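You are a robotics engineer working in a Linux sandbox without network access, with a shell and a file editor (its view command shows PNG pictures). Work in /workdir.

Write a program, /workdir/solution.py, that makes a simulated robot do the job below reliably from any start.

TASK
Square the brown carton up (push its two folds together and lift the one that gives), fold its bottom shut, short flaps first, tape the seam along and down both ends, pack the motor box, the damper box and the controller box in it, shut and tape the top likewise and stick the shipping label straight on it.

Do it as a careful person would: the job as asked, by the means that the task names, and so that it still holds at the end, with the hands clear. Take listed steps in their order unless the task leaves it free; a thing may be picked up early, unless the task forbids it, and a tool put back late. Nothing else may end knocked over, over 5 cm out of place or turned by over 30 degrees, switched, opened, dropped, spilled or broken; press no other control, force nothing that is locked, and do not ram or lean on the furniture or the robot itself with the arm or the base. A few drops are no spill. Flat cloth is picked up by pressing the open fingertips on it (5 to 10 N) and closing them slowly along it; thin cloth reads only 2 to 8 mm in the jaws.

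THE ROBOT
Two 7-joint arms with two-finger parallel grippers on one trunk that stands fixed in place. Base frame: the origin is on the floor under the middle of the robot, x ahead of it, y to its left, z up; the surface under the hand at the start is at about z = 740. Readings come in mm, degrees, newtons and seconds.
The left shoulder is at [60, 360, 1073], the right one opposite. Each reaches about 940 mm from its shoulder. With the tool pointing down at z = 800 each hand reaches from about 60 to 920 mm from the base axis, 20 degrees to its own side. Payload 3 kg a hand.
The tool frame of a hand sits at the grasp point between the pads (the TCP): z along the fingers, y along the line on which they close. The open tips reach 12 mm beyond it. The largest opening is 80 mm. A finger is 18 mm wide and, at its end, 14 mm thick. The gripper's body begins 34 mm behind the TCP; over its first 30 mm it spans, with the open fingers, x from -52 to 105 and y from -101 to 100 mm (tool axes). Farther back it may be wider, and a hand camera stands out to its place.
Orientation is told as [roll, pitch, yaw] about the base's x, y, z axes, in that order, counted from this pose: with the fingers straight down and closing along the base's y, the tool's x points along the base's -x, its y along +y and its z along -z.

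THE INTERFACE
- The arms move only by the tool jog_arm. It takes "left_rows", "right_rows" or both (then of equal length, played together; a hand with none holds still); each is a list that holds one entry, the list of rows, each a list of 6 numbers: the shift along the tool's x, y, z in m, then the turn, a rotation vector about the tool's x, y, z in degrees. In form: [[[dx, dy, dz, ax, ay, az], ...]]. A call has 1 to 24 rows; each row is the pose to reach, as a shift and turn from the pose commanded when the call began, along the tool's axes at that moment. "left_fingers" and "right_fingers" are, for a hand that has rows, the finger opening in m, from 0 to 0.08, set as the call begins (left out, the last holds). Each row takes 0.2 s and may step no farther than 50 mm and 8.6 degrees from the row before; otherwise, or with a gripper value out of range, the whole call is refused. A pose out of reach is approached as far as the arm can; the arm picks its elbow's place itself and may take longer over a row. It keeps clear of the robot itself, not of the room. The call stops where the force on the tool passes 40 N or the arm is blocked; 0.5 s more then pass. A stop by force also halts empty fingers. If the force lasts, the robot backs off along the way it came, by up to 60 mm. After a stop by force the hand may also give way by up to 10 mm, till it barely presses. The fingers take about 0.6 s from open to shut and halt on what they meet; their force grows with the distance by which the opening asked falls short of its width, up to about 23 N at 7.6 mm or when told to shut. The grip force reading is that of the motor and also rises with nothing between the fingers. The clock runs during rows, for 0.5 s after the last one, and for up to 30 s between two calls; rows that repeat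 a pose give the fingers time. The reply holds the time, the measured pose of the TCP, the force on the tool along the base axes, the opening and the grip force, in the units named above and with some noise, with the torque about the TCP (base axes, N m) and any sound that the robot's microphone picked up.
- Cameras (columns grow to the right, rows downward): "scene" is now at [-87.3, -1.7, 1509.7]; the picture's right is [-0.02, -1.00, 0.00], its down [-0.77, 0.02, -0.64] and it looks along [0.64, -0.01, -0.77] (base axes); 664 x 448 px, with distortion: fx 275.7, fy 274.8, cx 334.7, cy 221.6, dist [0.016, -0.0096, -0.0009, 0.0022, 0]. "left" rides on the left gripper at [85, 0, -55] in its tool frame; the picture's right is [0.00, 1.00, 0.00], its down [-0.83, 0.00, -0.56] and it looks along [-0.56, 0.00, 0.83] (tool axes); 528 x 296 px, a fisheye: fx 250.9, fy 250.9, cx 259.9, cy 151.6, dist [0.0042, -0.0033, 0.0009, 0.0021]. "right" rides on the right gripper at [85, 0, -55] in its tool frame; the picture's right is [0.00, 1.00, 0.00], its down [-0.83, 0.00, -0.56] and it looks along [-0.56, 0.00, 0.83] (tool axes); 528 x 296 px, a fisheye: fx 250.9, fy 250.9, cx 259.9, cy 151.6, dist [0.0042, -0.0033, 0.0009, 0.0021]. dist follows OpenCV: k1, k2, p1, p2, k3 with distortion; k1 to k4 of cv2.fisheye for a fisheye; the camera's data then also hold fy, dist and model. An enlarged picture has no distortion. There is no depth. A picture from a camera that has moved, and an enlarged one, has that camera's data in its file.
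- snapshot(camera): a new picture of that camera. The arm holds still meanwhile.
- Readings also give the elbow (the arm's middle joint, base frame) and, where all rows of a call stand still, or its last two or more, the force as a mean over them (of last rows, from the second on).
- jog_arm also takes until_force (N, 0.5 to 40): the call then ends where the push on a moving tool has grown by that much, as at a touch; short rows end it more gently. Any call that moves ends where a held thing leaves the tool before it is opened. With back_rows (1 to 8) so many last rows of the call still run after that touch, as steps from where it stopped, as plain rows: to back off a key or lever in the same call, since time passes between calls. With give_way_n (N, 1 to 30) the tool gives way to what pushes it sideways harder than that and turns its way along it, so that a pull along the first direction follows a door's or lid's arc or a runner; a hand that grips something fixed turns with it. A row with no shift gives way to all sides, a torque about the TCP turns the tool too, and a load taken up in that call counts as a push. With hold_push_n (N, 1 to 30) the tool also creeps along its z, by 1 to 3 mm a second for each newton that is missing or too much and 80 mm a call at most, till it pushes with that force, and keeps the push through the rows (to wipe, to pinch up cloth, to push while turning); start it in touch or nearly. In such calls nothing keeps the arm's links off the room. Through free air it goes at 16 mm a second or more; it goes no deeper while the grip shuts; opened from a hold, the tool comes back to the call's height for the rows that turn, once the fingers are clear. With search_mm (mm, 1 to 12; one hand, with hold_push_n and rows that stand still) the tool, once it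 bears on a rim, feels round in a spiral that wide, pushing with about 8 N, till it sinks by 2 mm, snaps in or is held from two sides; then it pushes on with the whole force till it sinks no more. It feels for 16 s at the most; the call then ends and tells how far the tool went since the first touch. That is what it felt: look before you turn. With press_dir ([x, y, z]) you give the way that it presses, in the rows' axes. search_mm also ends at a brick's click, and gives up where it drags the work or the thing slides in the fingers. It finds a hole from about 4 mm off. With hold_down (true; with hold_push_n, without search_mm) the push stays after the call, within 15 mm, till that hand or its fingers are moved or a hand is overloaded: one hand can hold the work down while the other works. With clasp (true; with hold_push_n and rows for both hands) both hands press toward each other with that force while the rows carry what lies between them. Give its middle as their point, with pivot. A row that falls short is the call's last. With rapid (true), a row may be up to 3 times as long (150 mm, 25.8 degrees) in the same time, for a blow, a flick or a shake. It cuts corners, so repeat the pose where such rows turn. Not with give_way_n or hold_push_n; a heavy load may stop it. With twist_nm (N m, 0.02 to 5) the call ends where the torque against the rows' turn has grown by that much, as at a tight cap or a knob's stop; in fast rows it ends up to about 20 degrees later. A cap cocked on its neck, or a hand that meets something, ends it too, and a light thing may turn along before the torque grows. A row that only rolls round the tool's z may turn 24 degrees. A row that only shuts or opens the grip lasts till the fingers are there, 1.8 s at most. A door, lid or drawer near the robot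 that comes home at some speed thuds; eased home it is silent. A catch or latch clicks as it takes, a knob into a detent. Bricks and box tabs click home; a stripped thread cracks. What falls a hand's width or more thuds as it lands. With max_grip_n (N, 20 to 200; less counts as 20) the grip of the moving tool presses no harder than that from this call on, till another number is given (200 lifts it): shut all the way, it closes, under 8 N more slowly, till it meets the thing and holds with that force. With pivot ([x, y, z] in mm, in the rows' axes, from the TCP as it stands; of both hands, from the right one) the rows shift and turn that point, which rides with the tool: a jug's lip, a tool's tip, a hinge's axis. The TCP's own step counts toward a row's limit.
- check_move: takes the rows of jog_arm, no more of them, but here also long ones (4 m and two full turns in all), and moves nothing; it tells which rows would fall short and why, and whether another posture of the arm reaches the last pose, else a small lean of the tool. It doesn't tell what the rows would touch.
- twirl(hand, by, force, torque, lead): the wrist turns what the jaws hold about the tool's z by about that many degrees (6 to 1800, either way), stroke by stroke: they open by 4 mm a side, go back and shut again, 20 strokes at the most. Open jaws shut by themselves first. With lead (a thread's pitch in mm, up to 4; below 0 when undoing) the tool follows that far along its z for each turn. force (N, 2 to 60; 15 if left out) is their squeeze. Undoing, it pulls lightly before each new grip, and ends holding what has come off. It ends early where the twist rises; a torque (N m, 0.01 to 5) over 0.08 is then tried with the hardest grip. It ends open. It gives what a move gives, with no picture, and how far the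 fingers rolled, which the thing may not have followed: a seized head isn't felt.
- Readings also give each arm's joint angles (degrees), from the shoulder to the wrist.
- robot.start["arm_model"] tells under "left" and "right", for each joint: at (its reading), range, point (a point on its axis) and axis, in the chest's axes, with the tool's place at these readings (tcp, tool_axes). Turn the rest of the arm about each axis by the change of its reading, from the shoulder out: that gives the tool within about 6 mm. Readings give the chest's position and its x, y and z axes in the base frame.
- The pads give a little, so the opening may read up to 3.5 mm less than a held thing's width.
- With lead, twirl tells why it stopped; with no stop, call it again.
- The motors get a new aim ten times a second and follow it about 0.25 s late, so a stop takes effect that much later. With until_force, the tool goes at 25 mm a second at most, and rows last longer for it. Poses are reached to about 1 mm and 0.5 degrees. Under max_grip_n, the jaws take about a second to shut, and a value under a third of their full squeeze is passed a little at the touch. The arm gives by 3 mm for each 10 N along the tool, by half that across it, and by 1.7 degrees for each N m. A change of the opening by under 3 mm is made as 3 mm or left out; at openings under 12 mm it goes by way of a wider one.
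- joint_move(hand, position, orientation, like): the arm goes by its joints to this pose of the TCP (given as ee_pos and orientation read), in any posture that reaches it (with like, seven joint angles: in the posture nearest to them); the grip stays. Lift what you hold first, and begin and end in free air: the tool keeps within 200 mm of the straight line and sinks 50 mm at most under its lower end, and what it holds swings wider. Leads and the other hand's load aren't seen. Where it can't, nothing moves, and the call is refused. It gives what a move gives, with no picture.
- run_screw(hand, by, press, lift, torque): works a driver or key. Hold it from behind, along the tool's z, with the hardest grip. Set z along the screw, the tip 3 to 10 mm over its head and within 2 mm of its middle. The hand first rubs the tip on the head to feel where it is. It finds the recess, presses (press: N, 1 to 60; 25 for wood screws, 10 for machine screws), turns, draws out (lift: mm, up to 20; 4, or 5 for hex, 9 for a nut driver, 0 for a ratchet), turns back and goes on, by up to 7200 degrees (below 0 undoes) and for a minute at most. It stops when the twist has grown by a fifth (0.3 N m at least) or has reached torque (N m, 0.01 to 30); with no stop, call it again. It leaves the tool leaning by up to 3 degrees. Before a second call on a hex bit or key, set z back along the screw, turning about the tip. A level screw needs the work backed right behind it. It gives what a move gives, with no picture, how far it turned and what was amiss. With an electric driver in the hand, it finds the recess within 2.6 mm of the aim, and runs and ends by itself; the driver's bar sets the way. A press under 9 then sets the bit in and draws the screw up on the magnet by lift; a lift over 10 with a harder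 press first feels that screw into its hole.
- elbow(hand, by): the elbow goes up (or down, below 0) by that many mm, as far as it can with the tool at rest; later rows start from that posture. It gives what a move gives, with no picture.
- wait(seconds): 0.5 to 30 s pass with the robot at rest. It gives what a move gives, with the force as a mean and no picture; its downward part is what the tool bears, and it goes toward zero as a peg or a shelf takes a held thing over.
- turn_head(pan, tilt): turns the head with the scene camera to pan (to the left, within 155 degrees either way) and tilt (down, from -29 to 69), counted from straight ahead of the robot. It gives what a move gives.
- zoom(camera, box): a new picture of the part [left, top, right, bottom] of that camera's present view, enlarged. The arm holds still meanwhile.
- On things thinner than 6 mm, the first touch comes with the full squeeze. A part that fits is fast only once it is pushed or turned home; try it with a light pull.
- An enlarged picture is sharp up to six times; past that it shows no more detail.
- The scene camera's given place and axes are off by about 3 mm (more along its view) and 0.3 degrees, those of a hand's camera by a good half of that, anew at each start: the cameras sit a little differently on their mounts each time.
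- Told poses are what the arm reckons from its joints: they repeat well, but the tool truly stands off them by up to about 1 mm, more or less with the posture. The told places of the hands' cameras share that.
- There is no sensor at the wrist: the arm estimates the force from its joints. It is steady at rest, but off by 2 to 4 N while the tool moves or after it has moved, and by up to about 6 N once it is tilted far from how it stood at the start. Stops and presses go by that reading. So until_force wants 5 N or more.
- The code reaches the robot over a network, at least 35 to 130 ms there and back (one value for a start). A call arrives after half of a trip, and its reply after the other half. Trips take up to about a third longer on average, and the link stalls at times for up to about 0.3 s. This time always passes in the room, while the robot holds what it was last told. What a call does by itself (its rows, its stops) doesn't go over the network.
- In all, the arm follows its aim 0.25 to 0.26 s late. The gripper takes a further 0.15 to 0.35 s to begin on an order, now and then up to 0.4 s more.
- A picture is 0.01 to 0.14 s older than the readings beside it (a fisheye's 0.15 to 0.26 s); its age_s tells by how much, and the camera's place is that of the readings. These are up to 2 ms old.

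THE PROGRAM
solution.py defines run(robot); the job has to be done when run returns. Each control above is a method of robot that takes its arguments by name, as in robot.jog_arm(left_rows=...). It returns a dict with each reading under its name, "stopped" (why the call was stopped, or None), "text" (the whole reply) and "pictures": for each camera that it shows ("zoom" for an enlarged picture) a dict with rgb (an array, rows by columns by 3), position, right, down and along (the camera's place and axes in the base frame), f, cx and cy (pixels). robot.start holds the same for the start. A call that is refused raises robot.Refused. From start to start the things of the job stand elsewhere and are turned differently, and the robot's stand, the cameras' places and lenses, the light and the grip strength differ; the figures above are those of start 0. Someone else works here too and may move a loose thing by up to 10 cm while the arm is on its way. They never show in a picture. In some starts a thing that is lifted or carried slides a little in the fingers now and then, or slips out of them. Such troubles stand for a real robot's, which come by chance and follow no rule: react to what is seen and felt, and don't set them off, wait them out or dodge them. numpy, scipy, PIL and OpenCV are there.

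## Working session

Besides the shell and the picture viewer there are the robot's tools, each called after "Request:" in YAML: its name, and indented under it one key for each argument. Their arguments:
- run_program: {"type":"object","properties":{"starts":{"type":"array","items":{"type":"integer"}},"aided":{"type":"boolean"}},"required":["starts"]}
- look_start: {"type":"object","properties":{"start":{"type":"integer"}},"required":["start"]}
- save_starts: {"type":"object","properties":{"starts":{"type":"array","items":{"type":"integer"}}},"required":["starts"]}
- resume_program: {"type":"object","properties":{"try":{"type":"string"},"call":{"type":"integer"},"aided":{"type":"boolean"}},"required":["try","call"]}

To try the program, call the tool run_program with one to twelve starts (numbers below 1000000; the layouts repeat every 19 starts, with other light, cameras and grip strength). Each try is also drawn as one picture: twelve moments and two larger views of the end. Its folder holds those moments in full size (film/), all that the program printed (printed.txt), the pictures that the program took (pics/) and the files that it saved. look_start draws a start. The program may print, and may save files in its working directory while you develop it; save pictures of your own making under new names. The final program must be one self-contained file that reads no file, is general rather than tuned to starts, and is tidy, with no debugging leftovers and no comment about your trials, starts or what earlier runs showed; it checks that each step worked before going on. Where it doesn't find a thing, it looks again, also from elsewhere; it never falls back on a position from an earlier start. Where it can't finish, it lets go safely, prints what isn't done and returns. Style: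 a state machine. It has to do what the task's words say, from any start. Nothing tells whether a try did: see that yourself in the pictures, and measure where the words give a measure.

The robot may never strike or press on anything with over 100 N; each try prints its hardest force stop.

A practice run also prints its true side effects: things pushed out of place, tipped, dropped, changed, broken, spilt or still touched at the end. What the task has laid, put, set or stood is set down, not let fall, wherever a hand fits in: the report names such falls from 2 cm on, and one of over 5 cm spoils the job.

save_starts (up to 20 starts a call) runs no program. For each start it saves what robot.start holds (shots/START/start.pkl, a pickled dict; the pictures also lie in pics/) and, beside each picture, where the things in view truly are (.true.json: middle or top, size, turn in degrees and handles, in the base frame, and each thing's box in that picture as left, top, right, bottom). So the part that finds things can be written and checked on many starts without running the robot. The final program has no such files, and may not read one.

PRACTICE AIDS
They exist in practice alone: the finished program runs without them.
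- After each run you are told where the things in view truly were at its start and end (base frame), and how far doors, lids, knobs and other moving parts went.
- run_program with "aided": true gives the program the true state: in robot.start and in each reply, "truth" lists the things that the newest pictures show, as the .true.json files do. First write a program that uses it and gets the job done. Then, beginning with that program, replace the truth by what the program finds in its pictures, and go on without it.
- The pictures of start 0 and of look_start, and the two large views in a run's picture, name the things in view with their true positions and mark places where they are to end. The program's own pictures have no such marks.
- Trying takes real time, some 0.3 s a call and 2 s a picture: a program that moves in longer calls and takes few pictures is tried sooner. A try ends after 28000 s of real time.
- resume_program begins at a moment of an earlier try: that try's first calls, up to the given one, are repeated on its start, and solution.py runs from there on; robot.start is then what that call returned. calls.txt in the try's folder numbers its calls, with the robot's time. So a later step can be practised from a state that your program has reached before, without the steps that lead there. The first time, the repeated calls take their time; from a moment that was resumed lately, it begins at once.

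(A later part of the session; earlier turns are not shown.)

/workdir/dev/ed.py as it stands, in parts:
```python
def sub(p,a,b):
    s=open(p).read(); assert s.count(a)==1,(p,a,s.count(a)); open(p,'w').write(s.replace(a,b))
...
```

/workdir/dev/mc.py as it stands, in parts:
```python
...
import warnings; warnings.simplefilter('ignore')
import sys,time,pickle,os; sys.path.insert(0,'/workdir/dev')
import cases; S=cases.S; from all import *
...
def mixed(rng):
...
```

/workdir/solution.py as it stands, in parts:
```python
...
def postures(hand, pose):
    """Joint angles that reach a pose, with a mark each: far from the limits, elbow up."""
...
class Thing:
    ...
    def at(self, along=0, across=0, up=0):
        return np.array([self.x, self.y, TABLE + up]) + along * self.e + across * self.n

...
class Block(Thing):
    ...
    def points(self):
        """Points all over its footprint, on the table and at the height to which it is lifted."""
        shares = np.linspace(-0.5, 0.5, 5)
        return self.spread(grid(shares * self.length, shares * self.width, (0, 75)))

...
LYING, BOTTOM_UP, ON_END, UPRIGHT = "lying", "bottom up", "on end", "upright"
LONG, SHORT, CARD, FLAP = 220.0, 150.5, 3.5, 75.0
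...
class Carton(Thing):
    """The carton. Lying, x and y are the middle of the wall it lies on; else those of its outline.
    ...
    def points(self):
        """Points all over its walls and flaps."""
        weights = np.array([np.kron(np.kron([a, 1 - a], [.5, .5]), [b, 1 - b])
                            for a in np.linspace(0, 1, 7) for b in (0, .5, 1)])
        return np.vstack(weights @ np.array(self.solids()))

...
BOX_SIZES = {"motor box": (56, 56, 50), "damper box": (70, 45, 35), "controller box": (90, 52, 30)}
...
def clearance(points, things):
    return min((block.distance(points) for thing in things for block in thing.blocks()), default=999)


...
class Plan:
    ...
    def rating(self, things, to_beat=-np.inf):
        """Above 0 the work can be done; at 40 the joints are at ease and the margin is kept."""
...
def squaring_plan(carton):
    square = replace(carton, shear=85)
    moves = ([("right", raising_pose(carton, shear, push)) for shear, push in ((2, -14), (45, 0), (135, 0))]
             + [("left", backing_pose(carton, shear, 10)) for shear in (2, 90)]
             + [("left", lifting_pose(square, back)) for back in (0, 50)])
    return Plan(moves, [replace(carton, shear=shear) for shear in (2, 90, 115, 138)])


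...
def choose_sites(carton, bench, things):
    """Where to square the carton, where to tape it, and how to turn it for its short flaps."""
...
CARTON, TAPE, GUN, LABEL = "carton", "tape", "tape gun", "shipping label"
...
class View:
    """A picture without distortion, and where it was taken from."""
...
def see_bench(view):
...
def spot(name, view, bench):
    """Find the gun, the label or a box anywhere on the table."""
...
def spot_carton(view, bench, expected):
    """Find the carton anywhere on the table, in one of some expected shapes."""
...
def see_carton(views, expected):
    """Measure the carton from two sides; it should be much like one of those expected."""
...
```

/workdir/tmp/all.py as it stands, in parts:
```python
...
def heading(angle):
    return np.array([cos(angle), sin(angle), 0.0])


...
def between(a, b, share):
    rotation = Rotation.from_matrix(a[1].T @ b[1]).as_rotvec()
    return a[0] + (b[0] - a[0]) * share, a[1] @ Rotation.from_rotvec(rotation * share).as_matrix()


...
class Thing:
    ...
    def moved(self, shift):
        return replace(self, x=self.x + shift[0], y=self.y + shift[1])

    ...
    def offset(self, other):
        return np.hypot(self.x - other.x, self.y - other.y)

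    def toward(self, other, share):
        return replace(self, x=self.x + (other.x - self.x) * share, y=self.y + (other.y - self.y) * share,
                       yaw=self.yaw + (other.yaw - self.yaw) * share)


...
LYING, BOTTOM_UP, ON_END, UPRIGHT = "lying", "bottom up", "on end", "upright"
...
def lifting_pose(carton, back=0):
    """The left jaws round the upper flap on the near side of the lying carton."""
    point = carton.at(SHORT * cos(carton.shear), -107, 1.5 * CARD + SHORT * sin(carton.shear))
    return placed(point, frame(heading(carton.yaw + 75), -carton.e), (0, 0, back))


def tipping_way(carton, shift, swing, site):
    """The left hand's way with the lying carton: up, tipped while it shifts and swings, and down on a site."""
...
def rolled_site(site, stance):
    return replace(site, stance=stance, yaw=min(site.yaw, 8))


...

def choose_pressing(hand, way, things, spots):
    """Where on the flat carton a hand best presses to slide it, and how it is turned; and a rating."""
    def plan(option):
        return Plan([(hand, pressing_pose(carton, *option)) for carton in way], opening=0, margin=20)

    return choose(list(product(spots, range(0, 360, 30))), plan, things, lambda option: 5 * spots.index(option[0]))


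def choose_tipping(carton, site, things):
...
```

View /workdir/tmp/v.png

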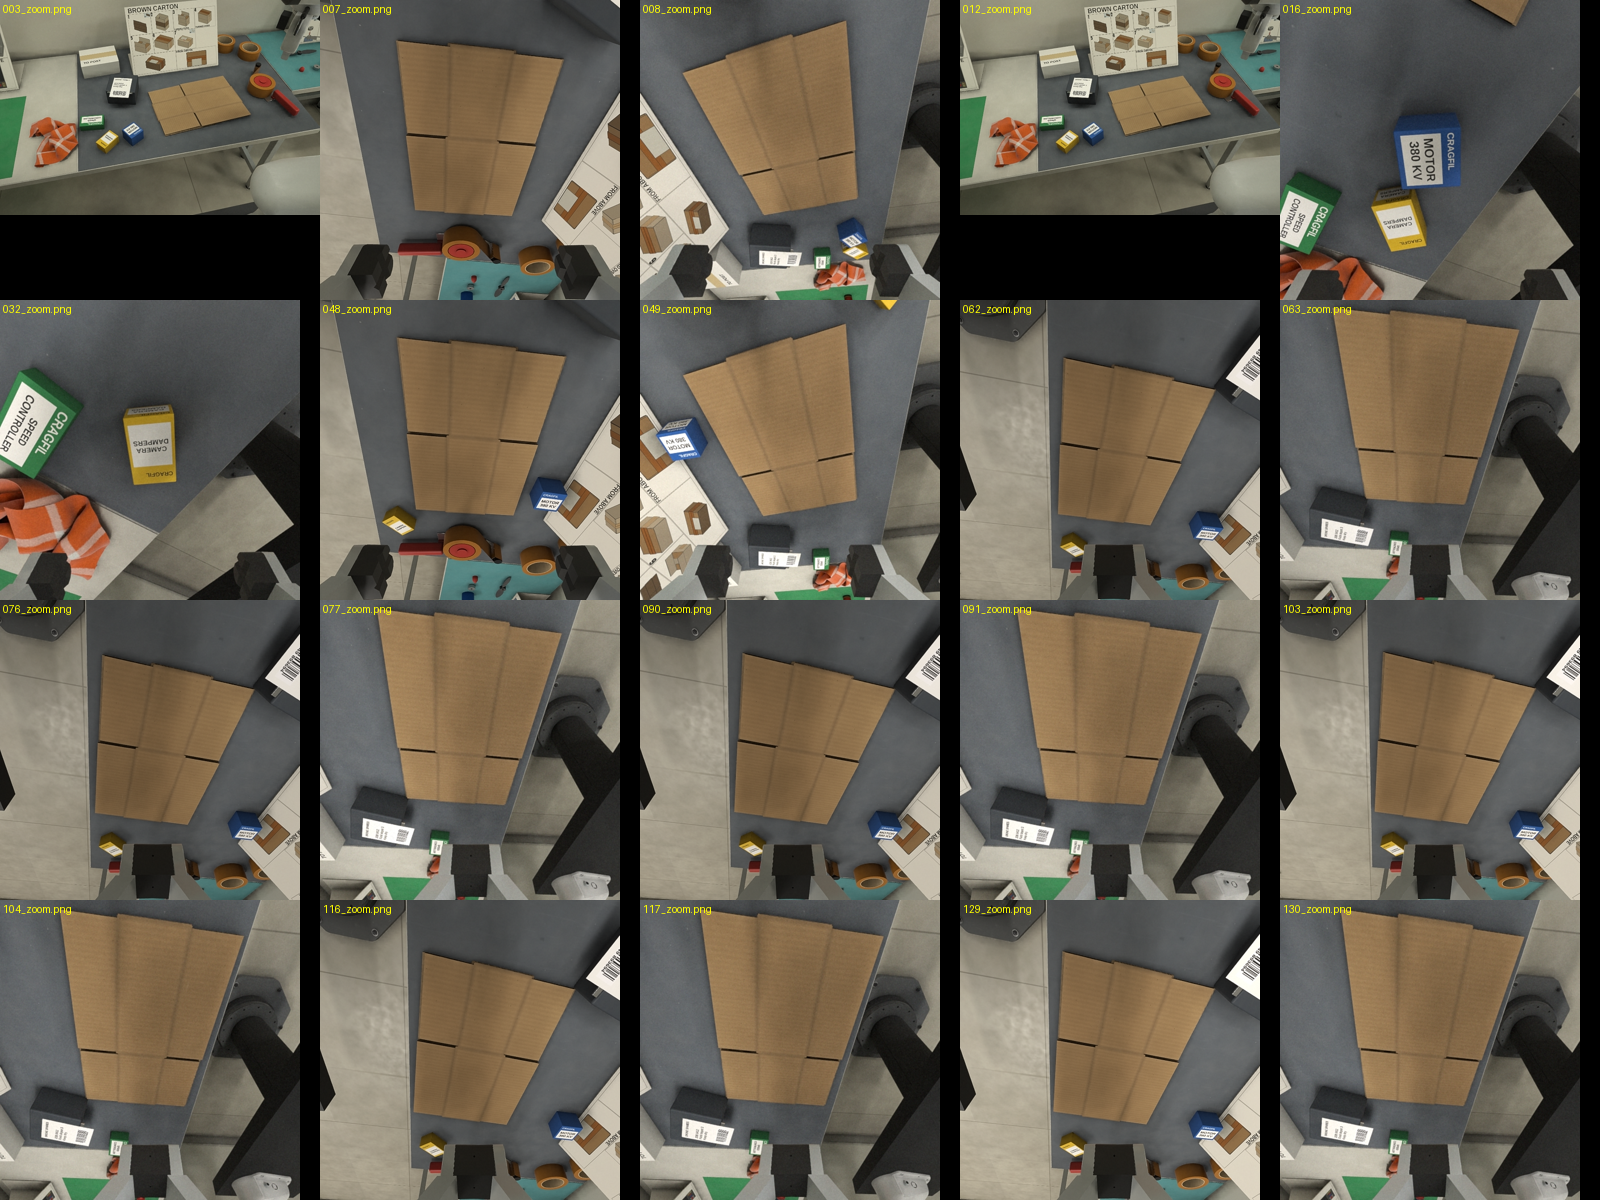

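```bash
cd /workdir; cat > tmp/r138.py <<'E'
import sys,json,glob; sys.path.insert(0,'.')
import solution as S
from solution import *
from PIL import Image
D='runs/112_start138/pics/'
def load(n):
    j=json.load(open(D+n+'_zoom.json')); j['rgb']=np.array(Image.open(D+n+'_zoom.png').convert('RGB')); return j
def b(t): return type(t).__name__[0]+'('+' '.join(f'{v:.1f}' if isinstance(v,float) else (b(v) if isinstance(v,Thing) else str(v)) for v in t.__dict__.values())+')'
v=View(load('003')); bench=see_bench(v); c0=Carton(0,0,-95,LYING,2)
rough=spot_carton(v,bench,[c0]); vl,vr=View(load('007')),View(load('008')); c=see_carton([vl,vr],[rough]); err=np.clip(rough.at(SHORT/2)-c.at(SHORT/2),-20,20)
v2=View(load('012'),v.table_tint); v2.origin-=err; bench=see_bench(v2)
things={n:spot(n,v2,bench) for n in [GUN,LABEL,*BOX_SIZES]}
print(b(bench),b(c),err,{n:b(t) for n,t in things.items()})
obs=[bench,things[GUN],things[LABEL]]
sq,fo,ta=choose_sites(c,bench,obs); print(b(sq),b(fo),b(ta))
print('site',squaring_plan(sq).rating(obs),'start',squaring_plan(c).rating(obs))
cc=sq
for a,bb in (('062','063'),('076','077'),('090','091'),('129','130')):
    cc=see_carton([View(load(a),vl.table_tint),View(load(bb),vr.table_tint)],[cc]); p=squaring_plan(cc)
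    print(b(cc),p.rating(obs),[round(clearance(p.points(),[o])) for o in obs],[round(postures(h,po)[1].max()) for h,po in p.moves])
p=squaring_plan(sq); print([round(clearance(p.points(),[o])) for o in obs],[round(postures(h,po)[1].max()) for h,po in p.moves])
import pickle; pickle.dump((bench,c,things,sq,cc),open('tmp/s138.pkl','wb'))
E
python tmp/r138.py
```

```text
B(387.1 159.1 B(845.0 -321.9 0.0 0 437.5 265 0)) C(605.8 -262.3 -85.4 lying 2 0 0 0 0 False) [0.11577292 3.79131918 0.        ] {'tape gun': 'G(603.1 -652.2 10.0 0)', 'shipping label': 'L(699.0 -34.1 165.0 75)', 'motor box': 'B(488.9 -50.3 27.5 56 56 50 0)', 'damper box': 'B(479.3 45.2 125.0 70 45 35 0)', 'controller box': 'B(583.5 97.8 -95.0 90 52 30 0)'}
C(507.1 -160 -85 lying 2 0 0 0 0 False) C(532.1 -220 -35 bottom up 90 0 0 0 0 False) C(532.1 -220 30 bottom up 90 0 0 0 0 False)
site 29.902273732717727 start -36.85195746119283
C(536.8 -190.4 -90.4 lying 2 0 0 0 0 False) -20.327690689606797 [61, 61, -13] [36, 32, 36, 44, 37, 42, 44]
C(534.9 -188.9 -91.0 lying 2 0 0 0 0 False) -20.105078860538402 [64, 64, -13] [35, 31, 36, 44, 39, 40, 43]
C(534.1 -187.4 -91.4 lying 2 0 0 0 0 False) -20.516034608035145 [67, 66, -13] [35, 31, 36, 44, 38, 40, 42]
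C(532.6 -185.9 -91.9 lying 2 0 0 0 0 False) -20.853778238636437 [70, 70, -13] [34, 30, 36, 44, 38, 40, 43]
[49, 92, 19] [34, 30, 33, 42, 32, 45, 45]
```

```bash
cd /workdir; sed -n 416,508p src/h_job.py; sed -n '/^def choose_tipping/,/^def choose_taking/p' src/f_plans.py; sed -n 1,110p src/c_things.py
```

```text
    def square(self):
        """Push the two folds together, lift the one that gives and swing it past square."""
        arms, carton, start = self.arms, self.carton, self.carton.shear

        def raising(*keys):
            return [raising_pose(carton, *key) for key in keys]

        poses = {"left": backing_pose(carton, start, 10), "right": raising_pose(carton, start, -14)}
        for hand in self.innermost_first(carton.at(SHORT / 2)):
            self.approach(hand, poses[hand])
        arms.glide(left=[backing_pose(carton, start, 10, up) for up in (100, 25)],
                   right=raising((start, -14, 100), (start, -14, 25)), grip=80)
        arms.glide(left=[backing_pose(carton, start, 10)], right=raising((start, -14)), step=5, mode=WARY)
        arms.move("left", backing_pose(carton, start), step=5)
        if start < 8:
            self.break_folds()
        else:
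            arms.move("right", *raising((start, -14, -4), (start, 2, -4)), step=5)
        keys = [(shear, 120 / shear) for shear in (20, 32, 45, 60, 70, 76) if shear > (start if start > 8 else 40)]
        if keys:
            arms.glide(left=[backing_pose(carton, shear) for shear, _ in keys], right=raising(*keys), step=7)
        arms.press("right", 22, *[arms.aim["right"]] * 20)
        self.outcome = replace(carton, shear=85)
        arms.move("left", *[backing_pose(carton, *key) for key in ((90, 12, 20), (90, 60, 110), (45, 190, 260))])
        for force, shears in ((22, (max(start, 76), 84, 92, 100)), (10, (100, 105, 110, 115, 120, 125))):
            poses = raising(*[(shear,) for shear in shears])
            arms.press("right", force, *[shifted(pose, arms.aim["right"][0] - poses[0][0]) for pose in poses], step=7)
        arms.move("right", *raising((135,)), step=4)
        self.robot.wait(seconds=8)
        arms.move("right", *raising((120, 0, 4), (105, 0, 6), (90, -3, 8), (80, -8, 25)), step=8)
        self.rise("right")
        self.look_at_carton()

    def break_folds(self):
        """Squeeze the flat carton and lift its right fold; the push eases if the walls part."""
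        arms, carton = self.arms, self.carton

        def push(*keys, step):
            arms.move("right", *[raising_pose(carton, *key) for key in keys], step=step)
            return arms.force("right") @ carton.e

        for up in (0, -1.5, 1.5):
            if push((2, -14, up), (2, 22, up), step=4) > 12:
                if push((6, 22, up), (10, 19, up), (15, 15), (20, 11), (30, 8), step=6) < 16:
                    return
                push((15, 15), (2, 15, up), step=8)
            push((2, -14, up), step=6)
        raise Trouble("neither fold gives")

    def stand_carton(self):
        """Lift the squared carton by a flap and stand it bottom up."""
        arms, carton, site = self.arms, self.carton, self.folding_site
        way = choose_tipping(carton, site, self.obstacles())
        arms.rest("right")
        self.approach("left", lifting_pose(carton, 60), lifting_pose(carton))
        arms.move("left", lifting_pose(carton, 60), grip=36)
        arms.move("left", lifting_pose(carton), step=12, mode=WARY)
        self.pinch()
        self.outcome = replace(site, shear=carton.shear)
        arms.move("left", *way[:-1], step=18, swing=5)
        arms.move("left", way[-1], step=4)
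        self.unpinch()
        self.look_at_carton()

    def pinch(self):
        if not 0.8 < self.arms.grip("left", 0) < 8:
            raise Trouble("the flap is not in the hand")

    def unpinch(self):
        self.arms.grip("left", 30)
        self.arms.shift("left", -45 * self.arms.aim["left"][1][:, 2], step=15)
        self.rise("left")

    def turn_carton(self, site):
        """Slide the open carton to a site by its left flap."""
        carton = self.carton
        self.outcome = goal = carton.toward(site, 1)
        self.arms.rest("right")
        self.approach("left", pinching_pose(carton, 50))
        self.arms.move("left", pinching_pose(carton, 50), grip=44)
        self.arms.move("left", pinching_pose(carton), step=12, mode=WARY)
        self.pinch()
        self.arms.move("left", *[pinching_pose(carton.toward(goal, share)) for share in np.linspace(0, 1, 6)[1:]],
                       step=8, swing=3)
        self.unpinch()
        self.look_at_carton()

    def turn_for_short_flaps(self):
        self.turn_carton(self.folding_site)

    def turn_for_long_flaps(self):
        self.turn_carton(self.taping_site)

def choose_tipping(carton, site, things):
    def plan(option):
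        return Plan([("left", pose) for pose in tipping_way(carton, *option, site)[1:5]], opening=0, margin=40)

    options = product(product((0, -40, -80), (0, 30, 60)), (0, 20, 40))
    option, _ = choose(options, plan, things, lambda option: 0.1 * np.hypot(*option[0]) + 0.1 * option[1])
    return tipping_way(carton, *option, site)


def taking_plan(hand, box, hold):
    poses = [shifted(box_grip(box, *hold), lift * Z) for lift in (0, 45, 90)]
    return Plan([(hand, pose) for pose in poses], opening=jaw_opening(box), margin=12)


def choose_taking(hand, box, things):


# ---------------------------------------------------------------- things

@dataclass(frozen=True)
class Thing:
    """Something on the table. Its own axes are e, along its yaw, and n, to the left of that."""
    x: float
    y: float
    yaw: float

    @property
    def e(self):
        return heading(self.yaw)

    @property
    def n(self):
        return heading(self.yaw + 90)

    def at(self, along=0, across=0, up=0):
        return np.array([self.x, self.y, TABLE + up]) + along * self.e + across * self.n

    def spread(self, points):
        """Points given in the thing's own axes, in the base frame."""
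        return self.at() + points @ np.array([self.e, self.n, Z])

    def part(self, along, across, *size):
        return Block(*self.at(along, across)[:2], self.yaw, *size)

    def moved(self, shift):
        return replace(self, x=self.x + shift[0], y=self.y + shift[1])

    def guises(self):
        return [self]

    def offset(self, other):
        return np.hypot(self.x - other.x, self.y - other.y)

    def toward(self, other, share):
        return replace(self, x=self.x + (other.x - self.x) * share, y=self.y + (other.y - self.y) * share,
                       yaw=self.yaw + (other.yaw - self.yaw) * share)


@dataclass(frozen=True)
class Block(Thing):
    length: float
    width: float
    height: float
    base: float = 0

    def solids(self):
        return [self.spread(grid((-self.length / 2, self.length / 2), (-self.width / 2, self.width / 2),
                                 (self.base, self.base + self.height)))]

    def blocks(self):
        return [self]

    def guises(self):
        """The block as it is and, unless that looks much the same, fallen over about its longer side."""
        shorter = "width" if self.width <= self.length else "length"
        fallen = replace(self, height=getattr(self, shorter), **{shorter: self.height})
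        return [self, fallen] if abs(fallen.height - self.height) > 8 else [self]

    def quarter_turns(self):
        """The same block, told with its axes in each of the four directions."""
        sizes = [(self.length, self.width), (self.width, self.length)] * 2
        return [replace(self, yaw=wrap(self.yaw + 90 * turns), length=length, width=width)
                for turns, (length, width) in enumerate(sizes)]

    def lengthwise(self):
        """Those of its quarter turns in which e lies along its longer side."""
        return [turned for turned in self.quarter_turns() if turned.width <= turned.length]

    def points(self):
        """Points all over its footprint, on the table and at the height to which it is lifted."""
        shares = np.linspace(-0.5, 0.5, 5)
        return self.spread(grid(shares * self.length, shares * self.width, (0, 75)))

    def distance(self, points):
        """How near some points come to it or to its mirror image under its base. A gap in height counts double."""
        local = (points - self.at(up=self.base)) @ np.array([self.e, self.n, Z]).T
        outside = (np.abs(local) - (self.length / 2, self.width / 2, self.height)) * (1, 1, 2)
        return (np.linalg.norm(np.maximum(outside, 0), axis=1) + np.minimum(outside.max(1), 0)).min()


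@dataclass(frozen=True)
class Gun(Thing):
    """The tape gun; e runs from the handle to the roller. It lies on its plate, unless its hub is to one side."""
    hub_side: int = 0

    def guises(self):
        return [replace(self, hub_side=side) for side in (0, 1, -1) if side * self.hub_side >= 0]

    def solids(self):
        """Its red parts: the handle and, unless that is turned away from the robot, the hub of the roll."""
        parts = [grid((-152, -26), (-29, -7), (12, 46))]
        if self.hub_side >= 0:
            parts.append(np.array([36 * X + 10 * Y + 55 * Z + 38 * heading(angle) for angle in range(0, 360, 20)]))
        if self.hub_side:
            axes = turn(Y, -21 if self.hub_side > 0 else -6) @ turn(X, -90 * self.hub_side)
            parts = [(part - 29 * Z) @ axes.T + 47 * Z for part in parts]
        return [self.spread(part) for part in parts]

    def blocks(self):
        return [self.part(-89, -18, 126, 24, 48), self.part(36, 10, 106, 106, 58),
                self.part(110, -30, 90, 66, 58)]


@dataclass(frozen=True)
class Label(Thing):
```

```bash
cd /workdir; sed -n '/^class Carton/,$p' src/c_things.py; sed -n '/^def tipping_way/,/^def /p;/^def lifting_pose/,/^def /p' src/d_poses.py; sed -n '/^def clearance/,/^def /p' src/*.py; grep -c "" tmp/mcA.txt tmp/mcB.txt; grep -h "FAIL\|HIT\|Error" tmp/mcA.txt tmp/mcB.txt | cut -c1-140
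```

```text
class Carton(Thing):
    """The carton. Lying, x and y are the middle of the wall it lies on; else those of its outline.

    shear is the angle between its walls; the flap angles are those of the upper flaps, left,
    right, near and far, counted inward from straight up.
    """
    stance: str
    shear: float = 90
    left: float = 0
    right: float = 0
    near: float = 0
    far: float = 0
    sealed: bool = False

    @property
    def rim(self):
        """Height of the upper long flaps' hinges."""
        return 2 * LONG_HINGE + (FLAP if self.stance == BOTTOM_UP else 1)

    @property
    def outline(self):
        """Length along e and height of the carton with one end shut and the other open."""
        size = LONG + 2 * CARD, 2 * LONG_HINGE + 1 + FLAP
        return size[::-1] if self.stance == ON_END else size

    def solids(self):
        """The corners of its walls and flaps."""
        slant = heading(self.shear) * SHORT / 2
        lower = 90 if self.stance == UPRIGHT else 0
        panels = []
        for middle, along, size, hinge, upper in (
                (slant, -X, LONG, LONG_HINGE, self.left), (-slant, X, LONG, LONG_HINGE, self.right),
                (-X * LONG / 2, -unit(slant), SHORT, SHORT_HINGE, self.near),
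                (X * LONG / 2, unit(slant), SHORT, SHORT_HINGE, self.far)):
            out = np.cross(along, Z)
            middle = middle + out * CARD / 2
            panels.append(middle + grid((-.5, .5), (-.5, .5), (-1, 1)) @ [along * size, out * CARD, Z * hinge])
            for end, angle in ((Z, upper), (-Z, lower)):
                axes = [along * (size - 3), (out * cos(angle) + end * sin(angle)) * CARD,
                        (end * cos(angle) - out * sin(angle)) * FLAP]
                panels.append(middle + end * hinge + grid((-.5, .5), (-.5, .5), (0, 1)) @ axes)
        panels = np.array(panels)
        if self.stance == LYING:
            panels = (panels + slant + CARD * Y) @ [X, Z, -Y]
        elif self.stance == ON_END:
            panels = panels @ [-Z, Y, X] + (FLAP / 2 - 0.5, 0, LONG / 2 + CARD)
        else:
            panels = panels + Z * (self.rim - LONG_HINGE)
        return list(self.spread(panels))

    def points(self):
        """Points all over its walls and flaps."""
        weights = np.array([np.kron(np.kron([a, 1 - a], [.5, .5]), [b, 1 - b])
                            for a in np.linspace(0, 1, 7) for b in (0, .5, 1)])
        return np.vstack(weights @ np.array(self.solids()))

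    def blocks(self):
        corners = (np.vstack(self.solids()) - self.at()) @ np.array([self.e, self.n, Z]).T
        low, high = corners.min(0), corners.max(0)
        return [self.part(*(low + high)[:2] / 2, *(high - low)[:2], high[2])]


BOX_SIZES = {"motor box": (56, 56, 50), "damper box": (70, 45, 35), "controller box": (90, 52, 30)}

# What stands round the free part of the table, from its front left corner: the next work place,
# the outgoing parcel and two spare rolls of tape.
NEIGHBOURS = [(300, 210, 600, 400, 45), (560, -135, 170, 170, 70), (510, -885, 108, 108, 48), (600, -785, 108, 108, 48)]


@dataclass(frozen=True)
class Bench:
    """The free part of the table: its front and left edges, and the foot of the leaflet at its back."""
    front: float
    left: float
    leaflet: Block

    def holds(self, box):
        x, y, _ = box.points().T
        return x.min() > self.front + 10 and y.min() > self.left - 895 and y.max() < self.left

    def blocks(self):
        slope = [self.leaflet.part(100 + 0.64 * (height - 54), 0, 200, self.leaflet.width, height)
                 for height in range(54, 271, 54)]
        columns = [Block(*SHOULDER[hand][:2], 0, 230, 230, 600) for hand in HANDS]
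        neighbours = [Block(self.front + ahead, self.left + across, 0, *size) for ahead, across, *size in NEIGHBOURS]
        return slope + columns + neighbours


HAND_BODY = np.vstack([
    grid((-20, 20), np.linspace(-101, 101, 15), (-34, -52)),
    grid((-30, 30), np.linspace(-98, 98, 9), (-70, -100)),
    grid((-52,), (-13, 13), (-45, -85)),
    grid((0,), (-90, 90), (-130, -155)),
    [(x, y, z) for y in (-14, 14) for x, z in ((50, -58), (75, -58), (95, -45), (110, -65), (88, -80))],
    [(52 * cos(a), 52 * sin(a), z) for a in range(0, 360, 45) for z in (-110, -160, -210, -260)]])


def hand_points(pose, opening=80):
    half = opening / 2
    fingers = np.vstack([grid((-9, 9), (-half - 14, -half, half, half + 14), (12, 0)),
                         grid((-10, 10), (-half - 24, half + 24), (-20,))])
    return pose[0] + np.vstack([HAND_BODY, fingers]) @ pose[1].T


def clearance(points, things):
    return min((block.distance(points) for thing in things for block in thing.blocks()), default=999)
def lifting_pose(carton, back=0):
    """The left jaws round the upper flap on the near side of the lying carton."""
    point = carton.at(SHORT * cos(carton.shear), -107, 1.5 * CARD + SHORT * sin(carton.shear))
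    return placed(point, frame(heading(carton.yaw + 75), -carton.e), (0, 0, back))


def tipping_way(carton, shift, swing, site):
def tipping_way(carton, shift, swing, site):
    """The left hand's way with the lying carton: up, tipped while it shifts and swings, and down on a site."""
    point, axes = lifting_pose(carton)
    middle = carton.at(SHORT / 2 * cos(carton.shear), 0, CARD + SHORT / 2 * sin(carton.shear))
    start, end = Thing(*middle[:2], carton.yaw), Thing(*(middle[:2] + shift), carton.yaw + swing)
    keys = ([(start, 110, 0)] + [(start.toward(end, pitch / 65), 168, pitch) for pitch in (15, 40, 65)]
            + [(end, 145, 90), (site, 140, 90), (site, LONG_HINGE + FLAP, 90)])
    return [placed(place.at(up=height), turn(place.e, -pitch) @ turn(Z, place.yaw - carton.yaw) @ axes,
                   axes.T @ (middle - point)) for place, height, pitch in keys]


def pinching_pose(carton, back=0):
def clearance(points, things):
    return min((block.distance(points) for thing in things for block in thing.blocks()), default=999)


# ---------------------------------------------------------------- where the hands go

def pressing_pose(carton, spot, camera, up=0):
tmp/mcA.txt:6
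tmp/mcB.txt:36
NameError: name 'Bench' is not defined
```

```bash
cd /workdir; pkill -f "dev/mc.py"; python - <<'E'
import sys; sys.path.insert(0,'dev')
from ed import *
sub(F,'''def choose_pressing(hand, way, things, spots):''','''def sliding_way(carton, site, things):
    """The flat carton's way to a site: straight, or by a bend that keeps it clearer of things."""
    def way(bend):
        return [start.toward(end, share) for start, end in ((carton, bend), (bend, site))
                for share in (0.25, 0.5, 0.75, 1)]

    halfway = carton.toward(site, 0.5)
    bends = [halfway] + [halfway.moved(length * heading(side)) for length in (30, 60) for side in (180, -135, -90, 135)]
    return [carton] + max(map(way, bends), key=lambda places: min(15, clearance(sweep(places), things)))


def choose_pressing(hand, way, things, spots):''')
sub(C,'''def clearance(points, things):''','''def sweep(places):
    return np.vstack([place.points() for place in places])


def clearance(points, things):''')
E
cat dev/ed.py | head -12; head -12 dev/cases.py; cat > dev/sweeps.py <<'E'
import warnings; warnings.simplefilter('ignore')
import sys; sys.path.insert(0,'/workdir/dev'); a=sys.argv[:]; sys.argv=['x','0','0']
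import mc; from all import *
def dense(way): return [p.toward(q,s) for p,q in zip(way,way[1:]) for s in np.linspace(0,1,7)]
def one(n,seed):
    rng=np.random.default_rng([n,seed]); D=mc.LAY[n] if n<19 else mc.mixed(np.random.default_rng(n))
    jit=lambda t:replace(t.moved(rng.normal(0,2.5,2)),yaw=t.yaw+rng.normal(0,1.5)); b=D['bench']
    bench=replace(b,front=b.front+rng.normal(0,2),left=b.left+rng.normal(0,3)); c=jit(D['carton']); obs=[bench,jit(D['things'][GUN]),jit(D['things'][LABEL])]
    sq,fo,ta=choose_sites(c,bench,obs); cl=lambda w:round(clearance(sweep(dense(w)),obs))
    w=sliding_way(c,sq,obs); lying=replace(sq,shear=88)
    way=tipping_way(lying,(0,0),0,fo); way=choose_tipping(lying,fo,obs)
    p0,R0=lifting_pose(lying); loc=(lying.points()-p0)@R0
    tip=[round(min(clearance(q[0]+loc@q[1].T,obs) for q in [between(u,v,s) for s in np.linspace(0,1,7)])) for u,v in zip(way,way[1:])]
    up=replace(rolled_site(ta,UPRIGHT),left=0,right=0)
    out=dict(start=cl([c,c]),straight=cl([c,sq]),way=cl(w),tip=min(tip),turn=cl([fo,ta]),turn2=cl([up,replace(fo,stance=UPRIGHT),replace(ta,stance=UPRIGHT)]))
    print(n,seed,'bend',round(w[4].offset(c.toward(sq,.5))),'len',round(sq.offset(c)),'minx',round(sweep(w)[:,0].min()-bench.front),out,tip,'!!' if min(v for k,v in out.items() if k!='straight')<8 else '',flush=True)
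for seed in range(int(a[1]),int(a[1])+int(a[2])):
    for n in ([int(x) for x in a[3:]] or range(19)): one(n,seed)
E
timeout 560 python dev/sweeps.py 0 3 > tmp/sw0.txt 2>&1; cut -c1-170 tmp/sw0.txt | head -40; grep -c "" tmp/sw0.txt
```

```text
def sub(p,a,b):
    s=open(p).read(); assert s.count(a)==1,(p,a,s.count(a)); open(p,'w').write(s.replace(a,b))
def cut(p,a,b,new):
    s=open(p).read(); i=s.index(a); j=s.index(b,i) if b else len(s); open(p,'w').write(s[:i]+new+s[j:])
A,B,C,D,E,F,G,J=['/workdir/src/'+n+'.py' for n in 'a_geometry b_kinematics c_things d_poses e_arms f_plans g_eyes h_job'.split()]
import pickle,cv2,glob,sys,numpy as np
sys.path[:0]=['/workdir/dev','/workdir/tmp']
src=''.join(open(f).read() for f in sorted(glob.glob('/workdir/src/*.py')))
open('/workdir/tmp/all.py','w').write(src)
import importlib; S=importlib.import_module('all')
pt=open('/workdir/dev/patch.py').read(); exec(pt[pt.index('def true_carton'):pt.index('def keep')],S.__dict__)
np.set_printoptions(suppress=True, precision=1, legacy='1.25')
def load(f):
    c=pickle.load(open(f,'rb'))
    for p in c['pics']: p['rgb']=cv2.imdecode(p['rgb'],-1)
    c['args']=eval(c['args'],S.__dict__); c['true']=eval(c['true'],S.__dict__); c['f']=f
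    return c
0 0 bend 0 len 91 minx 10 {'start': 14, 'straight': 14, 'way': 14, 'tip': 39, 'turn': 77, 'turn2': 76} [39, 73, 63, 63, 76, 76] 
1 0 bend 0 len 70 minx -39 {'start': 50, 'straight': 22, 'way': 22, 'tip': 63, 'turn': 66, 'turn2': 65} [66, 95, 90, 77, 63, 63] 
2 0 bend 0 len 0 minx 7 {'start': 52, 'straight': 52, 'way': 52, 'tip': 73, 'turn': 85, 'turn2': 85} [110, 104, 75, 73, 83, 83] 
3 0 bend 0 len 32 minx 23 {'start': 44, 'straight': 44, 'way': 44, 'tip': 69, 'turn': 103, 'turn2': 102} [69, 89, 91, 85, 101, 101] 
4 0 bend 0 len 47 minx 25 {'start': 17, 'straight': 17, 'way': 17, 'tip': 48, 'turn': 90, 'turn2': 90} [48, 73, 79, 81, 124, 146] 
5 0 bend 30 len 127 minx -15 {'start': 44, 'straight': 12, 'way': 22, 'tip': 22, 'turn': 89, 'turn2': 89} [22, 41, 33, 31, 66, 141] 
6 0 bend 0 len 128 minx 5 {'start': 44, 'straight': 44, 'way': 44, 'tip': 72, 'turn': 134, 'turn2': 134} [72, 94, 109, 115, 153, 153] 
7 0 bend 0 len 81 minx -50 {'start': 16, 'straight': 16, 'way': 16, 'tip': 60, 'turn': 89, 'turn2': 89} [60, 95, 89, 89, 93, 92] 
8 0 bend 0 len 50 minx 19 {'start': 9, 'straight': 9, 'way': 9, 'tip': 75, 'turn': 111, 'turn2': 111} [75, 95, 101, 96, 109, 109] 
9 0 bend 60 len 140 minx -16 {'start': 4, 'straight': 4, 'way': 2, 'tip': 33, 'turn': 96, 'turn2': 96} [33, 60, 49, 49, 88, 135] !!
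10 0 bend 0 len 100 minx 32 {'start': 17, 'straight': 17, 'way': 17, 'tip': 75, 'turn': 118, 'turn2': 118} [119, 96, 75, 75, 77, 116] 
11 0 bend 0 len 16 minx 12 {'start': 15, 'straight': 15, 'way': 15, 'tip': 104, 'turn': 121, 'turn2': 121} [136, 126, 104, 106, 147, 178] 
12 0 bend 0 len 45 minx -14 {'start': 37, 'straight': 31, 'way': 28, 'tip': 81, 'turn': 87, 'turn2': 86} [98, 94, 83, 81, 84, 84] 
13 0 bend 0 len 123 minx -6 {'start': 17, 'straight': 17, 'way': 17, 'tip': 96, 'turn': 86, 'turn2': 85} [99, 97, 96, 105, 143, 143] 
14 0 bend 60 len 113 minx -76 {'start': -14, 'straight': -14, 'way': -14, 'tip': 91, 'turn': 129, 'turn2': 128} [91, 110, 129, 134, 131, 131] !!
15 0 bend 30 len 162 minx 5 {'start': 21, 'straight': 5, 'way': 21, 'tip': 29, 'turn': 124, 'turn2': 124} [29, 49, 35, 35, 74, 178] 
16 0 bend 0 len 53 minx -30 {'start': 17, 'straight': 17, 'way': 17, 'tip': 30, 'turn': 59, 'turn2': 59} [32, 44, 30, 30, 69, 116] 
17 0 bend 0 len 6 minx 32 {'start': 59, 'straight': 51, 'way': 51, 'tip': 32, 'turn': 76, 'turn2': 75} [74, 53, 32, 32, 33, 74] 
18 0 bend 30 len 96 minx 10 {'start': 10, 'straight': 9, 'way': 10, 'tip': 24, 'turn': 56, 'turn2': 55} [24, 62, 46, 46, 54, 54] 
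0 1 bend 0 len 89 minx 10 {'start': 18, 'straight': 18, 'way': 18, 'tip': 39, 'turn': 77, 'turn2': 76} [39, 72, 68, 68, 76, 76] 
1 1 bend 0 len 67 minx -39 {'start': 53, 'straight': 21, 'way': 21, 'tip': 63, 'turn': 65, 'turn2': 64} [66, 94, 89, 77, 63, 63] 
2 1 bend 0 len 0 minx 13 {'start': 59, 'straight': 59, 'way': 59, 'tip': 62, 'turn': 64, 'turn2': 63} [111, 106, 106, 125, 62, 62] 
3 1 bend 0 len 33 minx 19 {'start': 44, 'straight': 44, 'way': 44, 'tip': 73, 'turn': 107, 'turn2': 106} [73, 93, 95, 89, 105, 105] 
4 1 bend 0 len 42 minx 25 {'start': 12, 'straight': 12, 'way': 12, 'tip': 48, 'turn': 102, 'turn2': 102} [48, 74, 79, 81, 124, 154] 
5 1 bend 60 len 151 minx -15 {'start': 36, 'straight': -9, 'way': 17, 'tip': 13, 'turn': 77, 'turn2': 77} [17, 26, 22, 13, 51, 134] 
6 1 bend 0 len 142 minx 5 {'start': 50, 'straight': 50, 'way': 50, 'tip': 76, 'turn': 136, 'turn2': 136} [76, 99, 115, 121, 156, 156] 
7 1 bend 0 len 56 minx -30 {'start': 24, 'straight': 24, 'way': 24, 'tip': 49, 'turn': 87, 'turn2': 87} [49, 74, 80, 81, 91, 90] 
8 1 bend 0 len 73 minx 25 {'start': 5, 'straight': 5, 'way': 5, 'tip': 92, 'turn': 109, 'turn2': 108} [92, 119, 125, 121, 107, 107] !!
9 1 bend 30 len 140 minx -10 {'start': 1, 'straight': 1, 'way': 1, 'tip': 35, 'turn': 98, 'turn2': 97} [35, 62, 50, 50, 90, 135] !!
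10 1 bend 60 len 31 minx 69 {'start': 3, 'straight': 3, 'way': 3, 'tip': 46, 'turn': 96, 'turn2': 95} [46, 74, 60, 59, 80, 94] !!
11 1 bend 0 len 0 minx 12 {'start': 30, 'straight': 30, 'way': 30, 'tip': 156, 'turn': 125, 'turn2': 125} [159, 157, 156, 166, 180, 180] 
12 1 bend 0 len 43 minx -18 {'start': 39, 'straight': 32, 'way': 28, 'tip': 84, 'turn': 86, 'turn2': 86} [103, 98, 87, 85, 84, 84] 
13 1 bend 0 len 135 minx -21 {'start': 17, 'straight': 17, 'way': 17, 'tip': 75, 'turn': 86, 'turn2': 85} [84, 82, 75, 79, 123, 142] 
14 1 bend 60 len 108 minx -76 {'start': -14, 'straight': -14, 'way': -14, 'tip': 93, 'turn': 127, 'turn2': 126} [93, 111, 129, 135, 129, 129] !!
15 1 bend 30 len 161 minx 5 {'start': 18, 'straight': 3, 'way': 17, 'tip': 27, 'turn': 120, 'turn2': 120} [27, 47, 33, 33, 72, 176] 
16 1 bend 0 len 49 minx -10 {'start': 22, 'straight': 21, 'way': 21, 'tip': 20, 'turn': 82, 'turn2': 82} [23, 31, 25, 20, 57, 138] 
17 1 bend 0 len 8 minx 32 {'start': 59, 'straight': 42, 'way': 42, 'tip': 34, 'turn': 79, 'turn2': 78} [77, 54, 34, 34, 36, 77] 
37
```

```bash
cd /workdir && wc -l src/* && grep -n "sliding_way\|def sweep\|toward(" src/*.py
```

```text
   94 src/a_geometry.py
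   62 src/b_kinematics.py
  236 src/c_things.py
  202 src/d_poses.py
  126 src/e_arms.py
  238 src/f_plans.py
  321 src/g_eyes.py
  800 src/h_job.py
 2079 total
src/c_things.py:39:    def toward(self, other, share):
src/c_things.py:231:def sweep(places):
src/d_poses.py:42:    keys = ([(start, 110, 0)] + [(start.toward(end, pitch / 65), 168, pitch) for pitch in (15, 40, 65)]
src/f_plans.py:103:def sliding_way(carton, site, things):
src/f_plans.py:106:        return [start.toward(end, share) for start, end in ((carton, bend), (bend, site))
src/f_plans.py:109:    halfway = carton.toward(site, 0.5)
src/f_plans.py:154:        boxes = [box.toward(spot, share).points() + lift * Z for share in np.linspace(0, 1, 13)]
src/f_plans.py:182:    poses += [raking_pose(start.toward(goal, share), *hold) for share in (0.5, 1)]
src/f_plans.py:198:        clearance(start.toward(goal, share).points(), things) > gap + 8 * share for share in (0.3, 0.6, 1))]
src/f_plans.py:220:        way = [carton.toward(place, share) for share in (0, 0.33, 0.67, 1)]
src/h_job.py:102:        points = [standing.toward(self.folding_site, share).points() for share in (0, 0.5, 1)]
src/h_job.py:103:        points += [carton.toward(site, share).points() for share in (0, 0.33, 0.67)]
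src/h_job.py:329:        spot = self.things[name].toward(spot, 1)
src/h_job.py:394:        way = [carton.toward(site, share) for share in (0, 0.33, 0.67, 1)]
src/h_job.py:492:        self.outcome = goal = carton.toward(site, 1)
src/h_job.py:498:        self.arms.move("left", *[pinching_pose(carton.toward(goal, share)) for share in np.linspace(0, 1, 6)[1:]],
src/h_job.py:676:        goal, flaps = carton.toward(site, 1), 90 if site.stance == ON_END else 0
src/h_job.py:679:            return clasping_pose(start.toward(goal, min(1, roll / 45)), hand, roll, *key)
```

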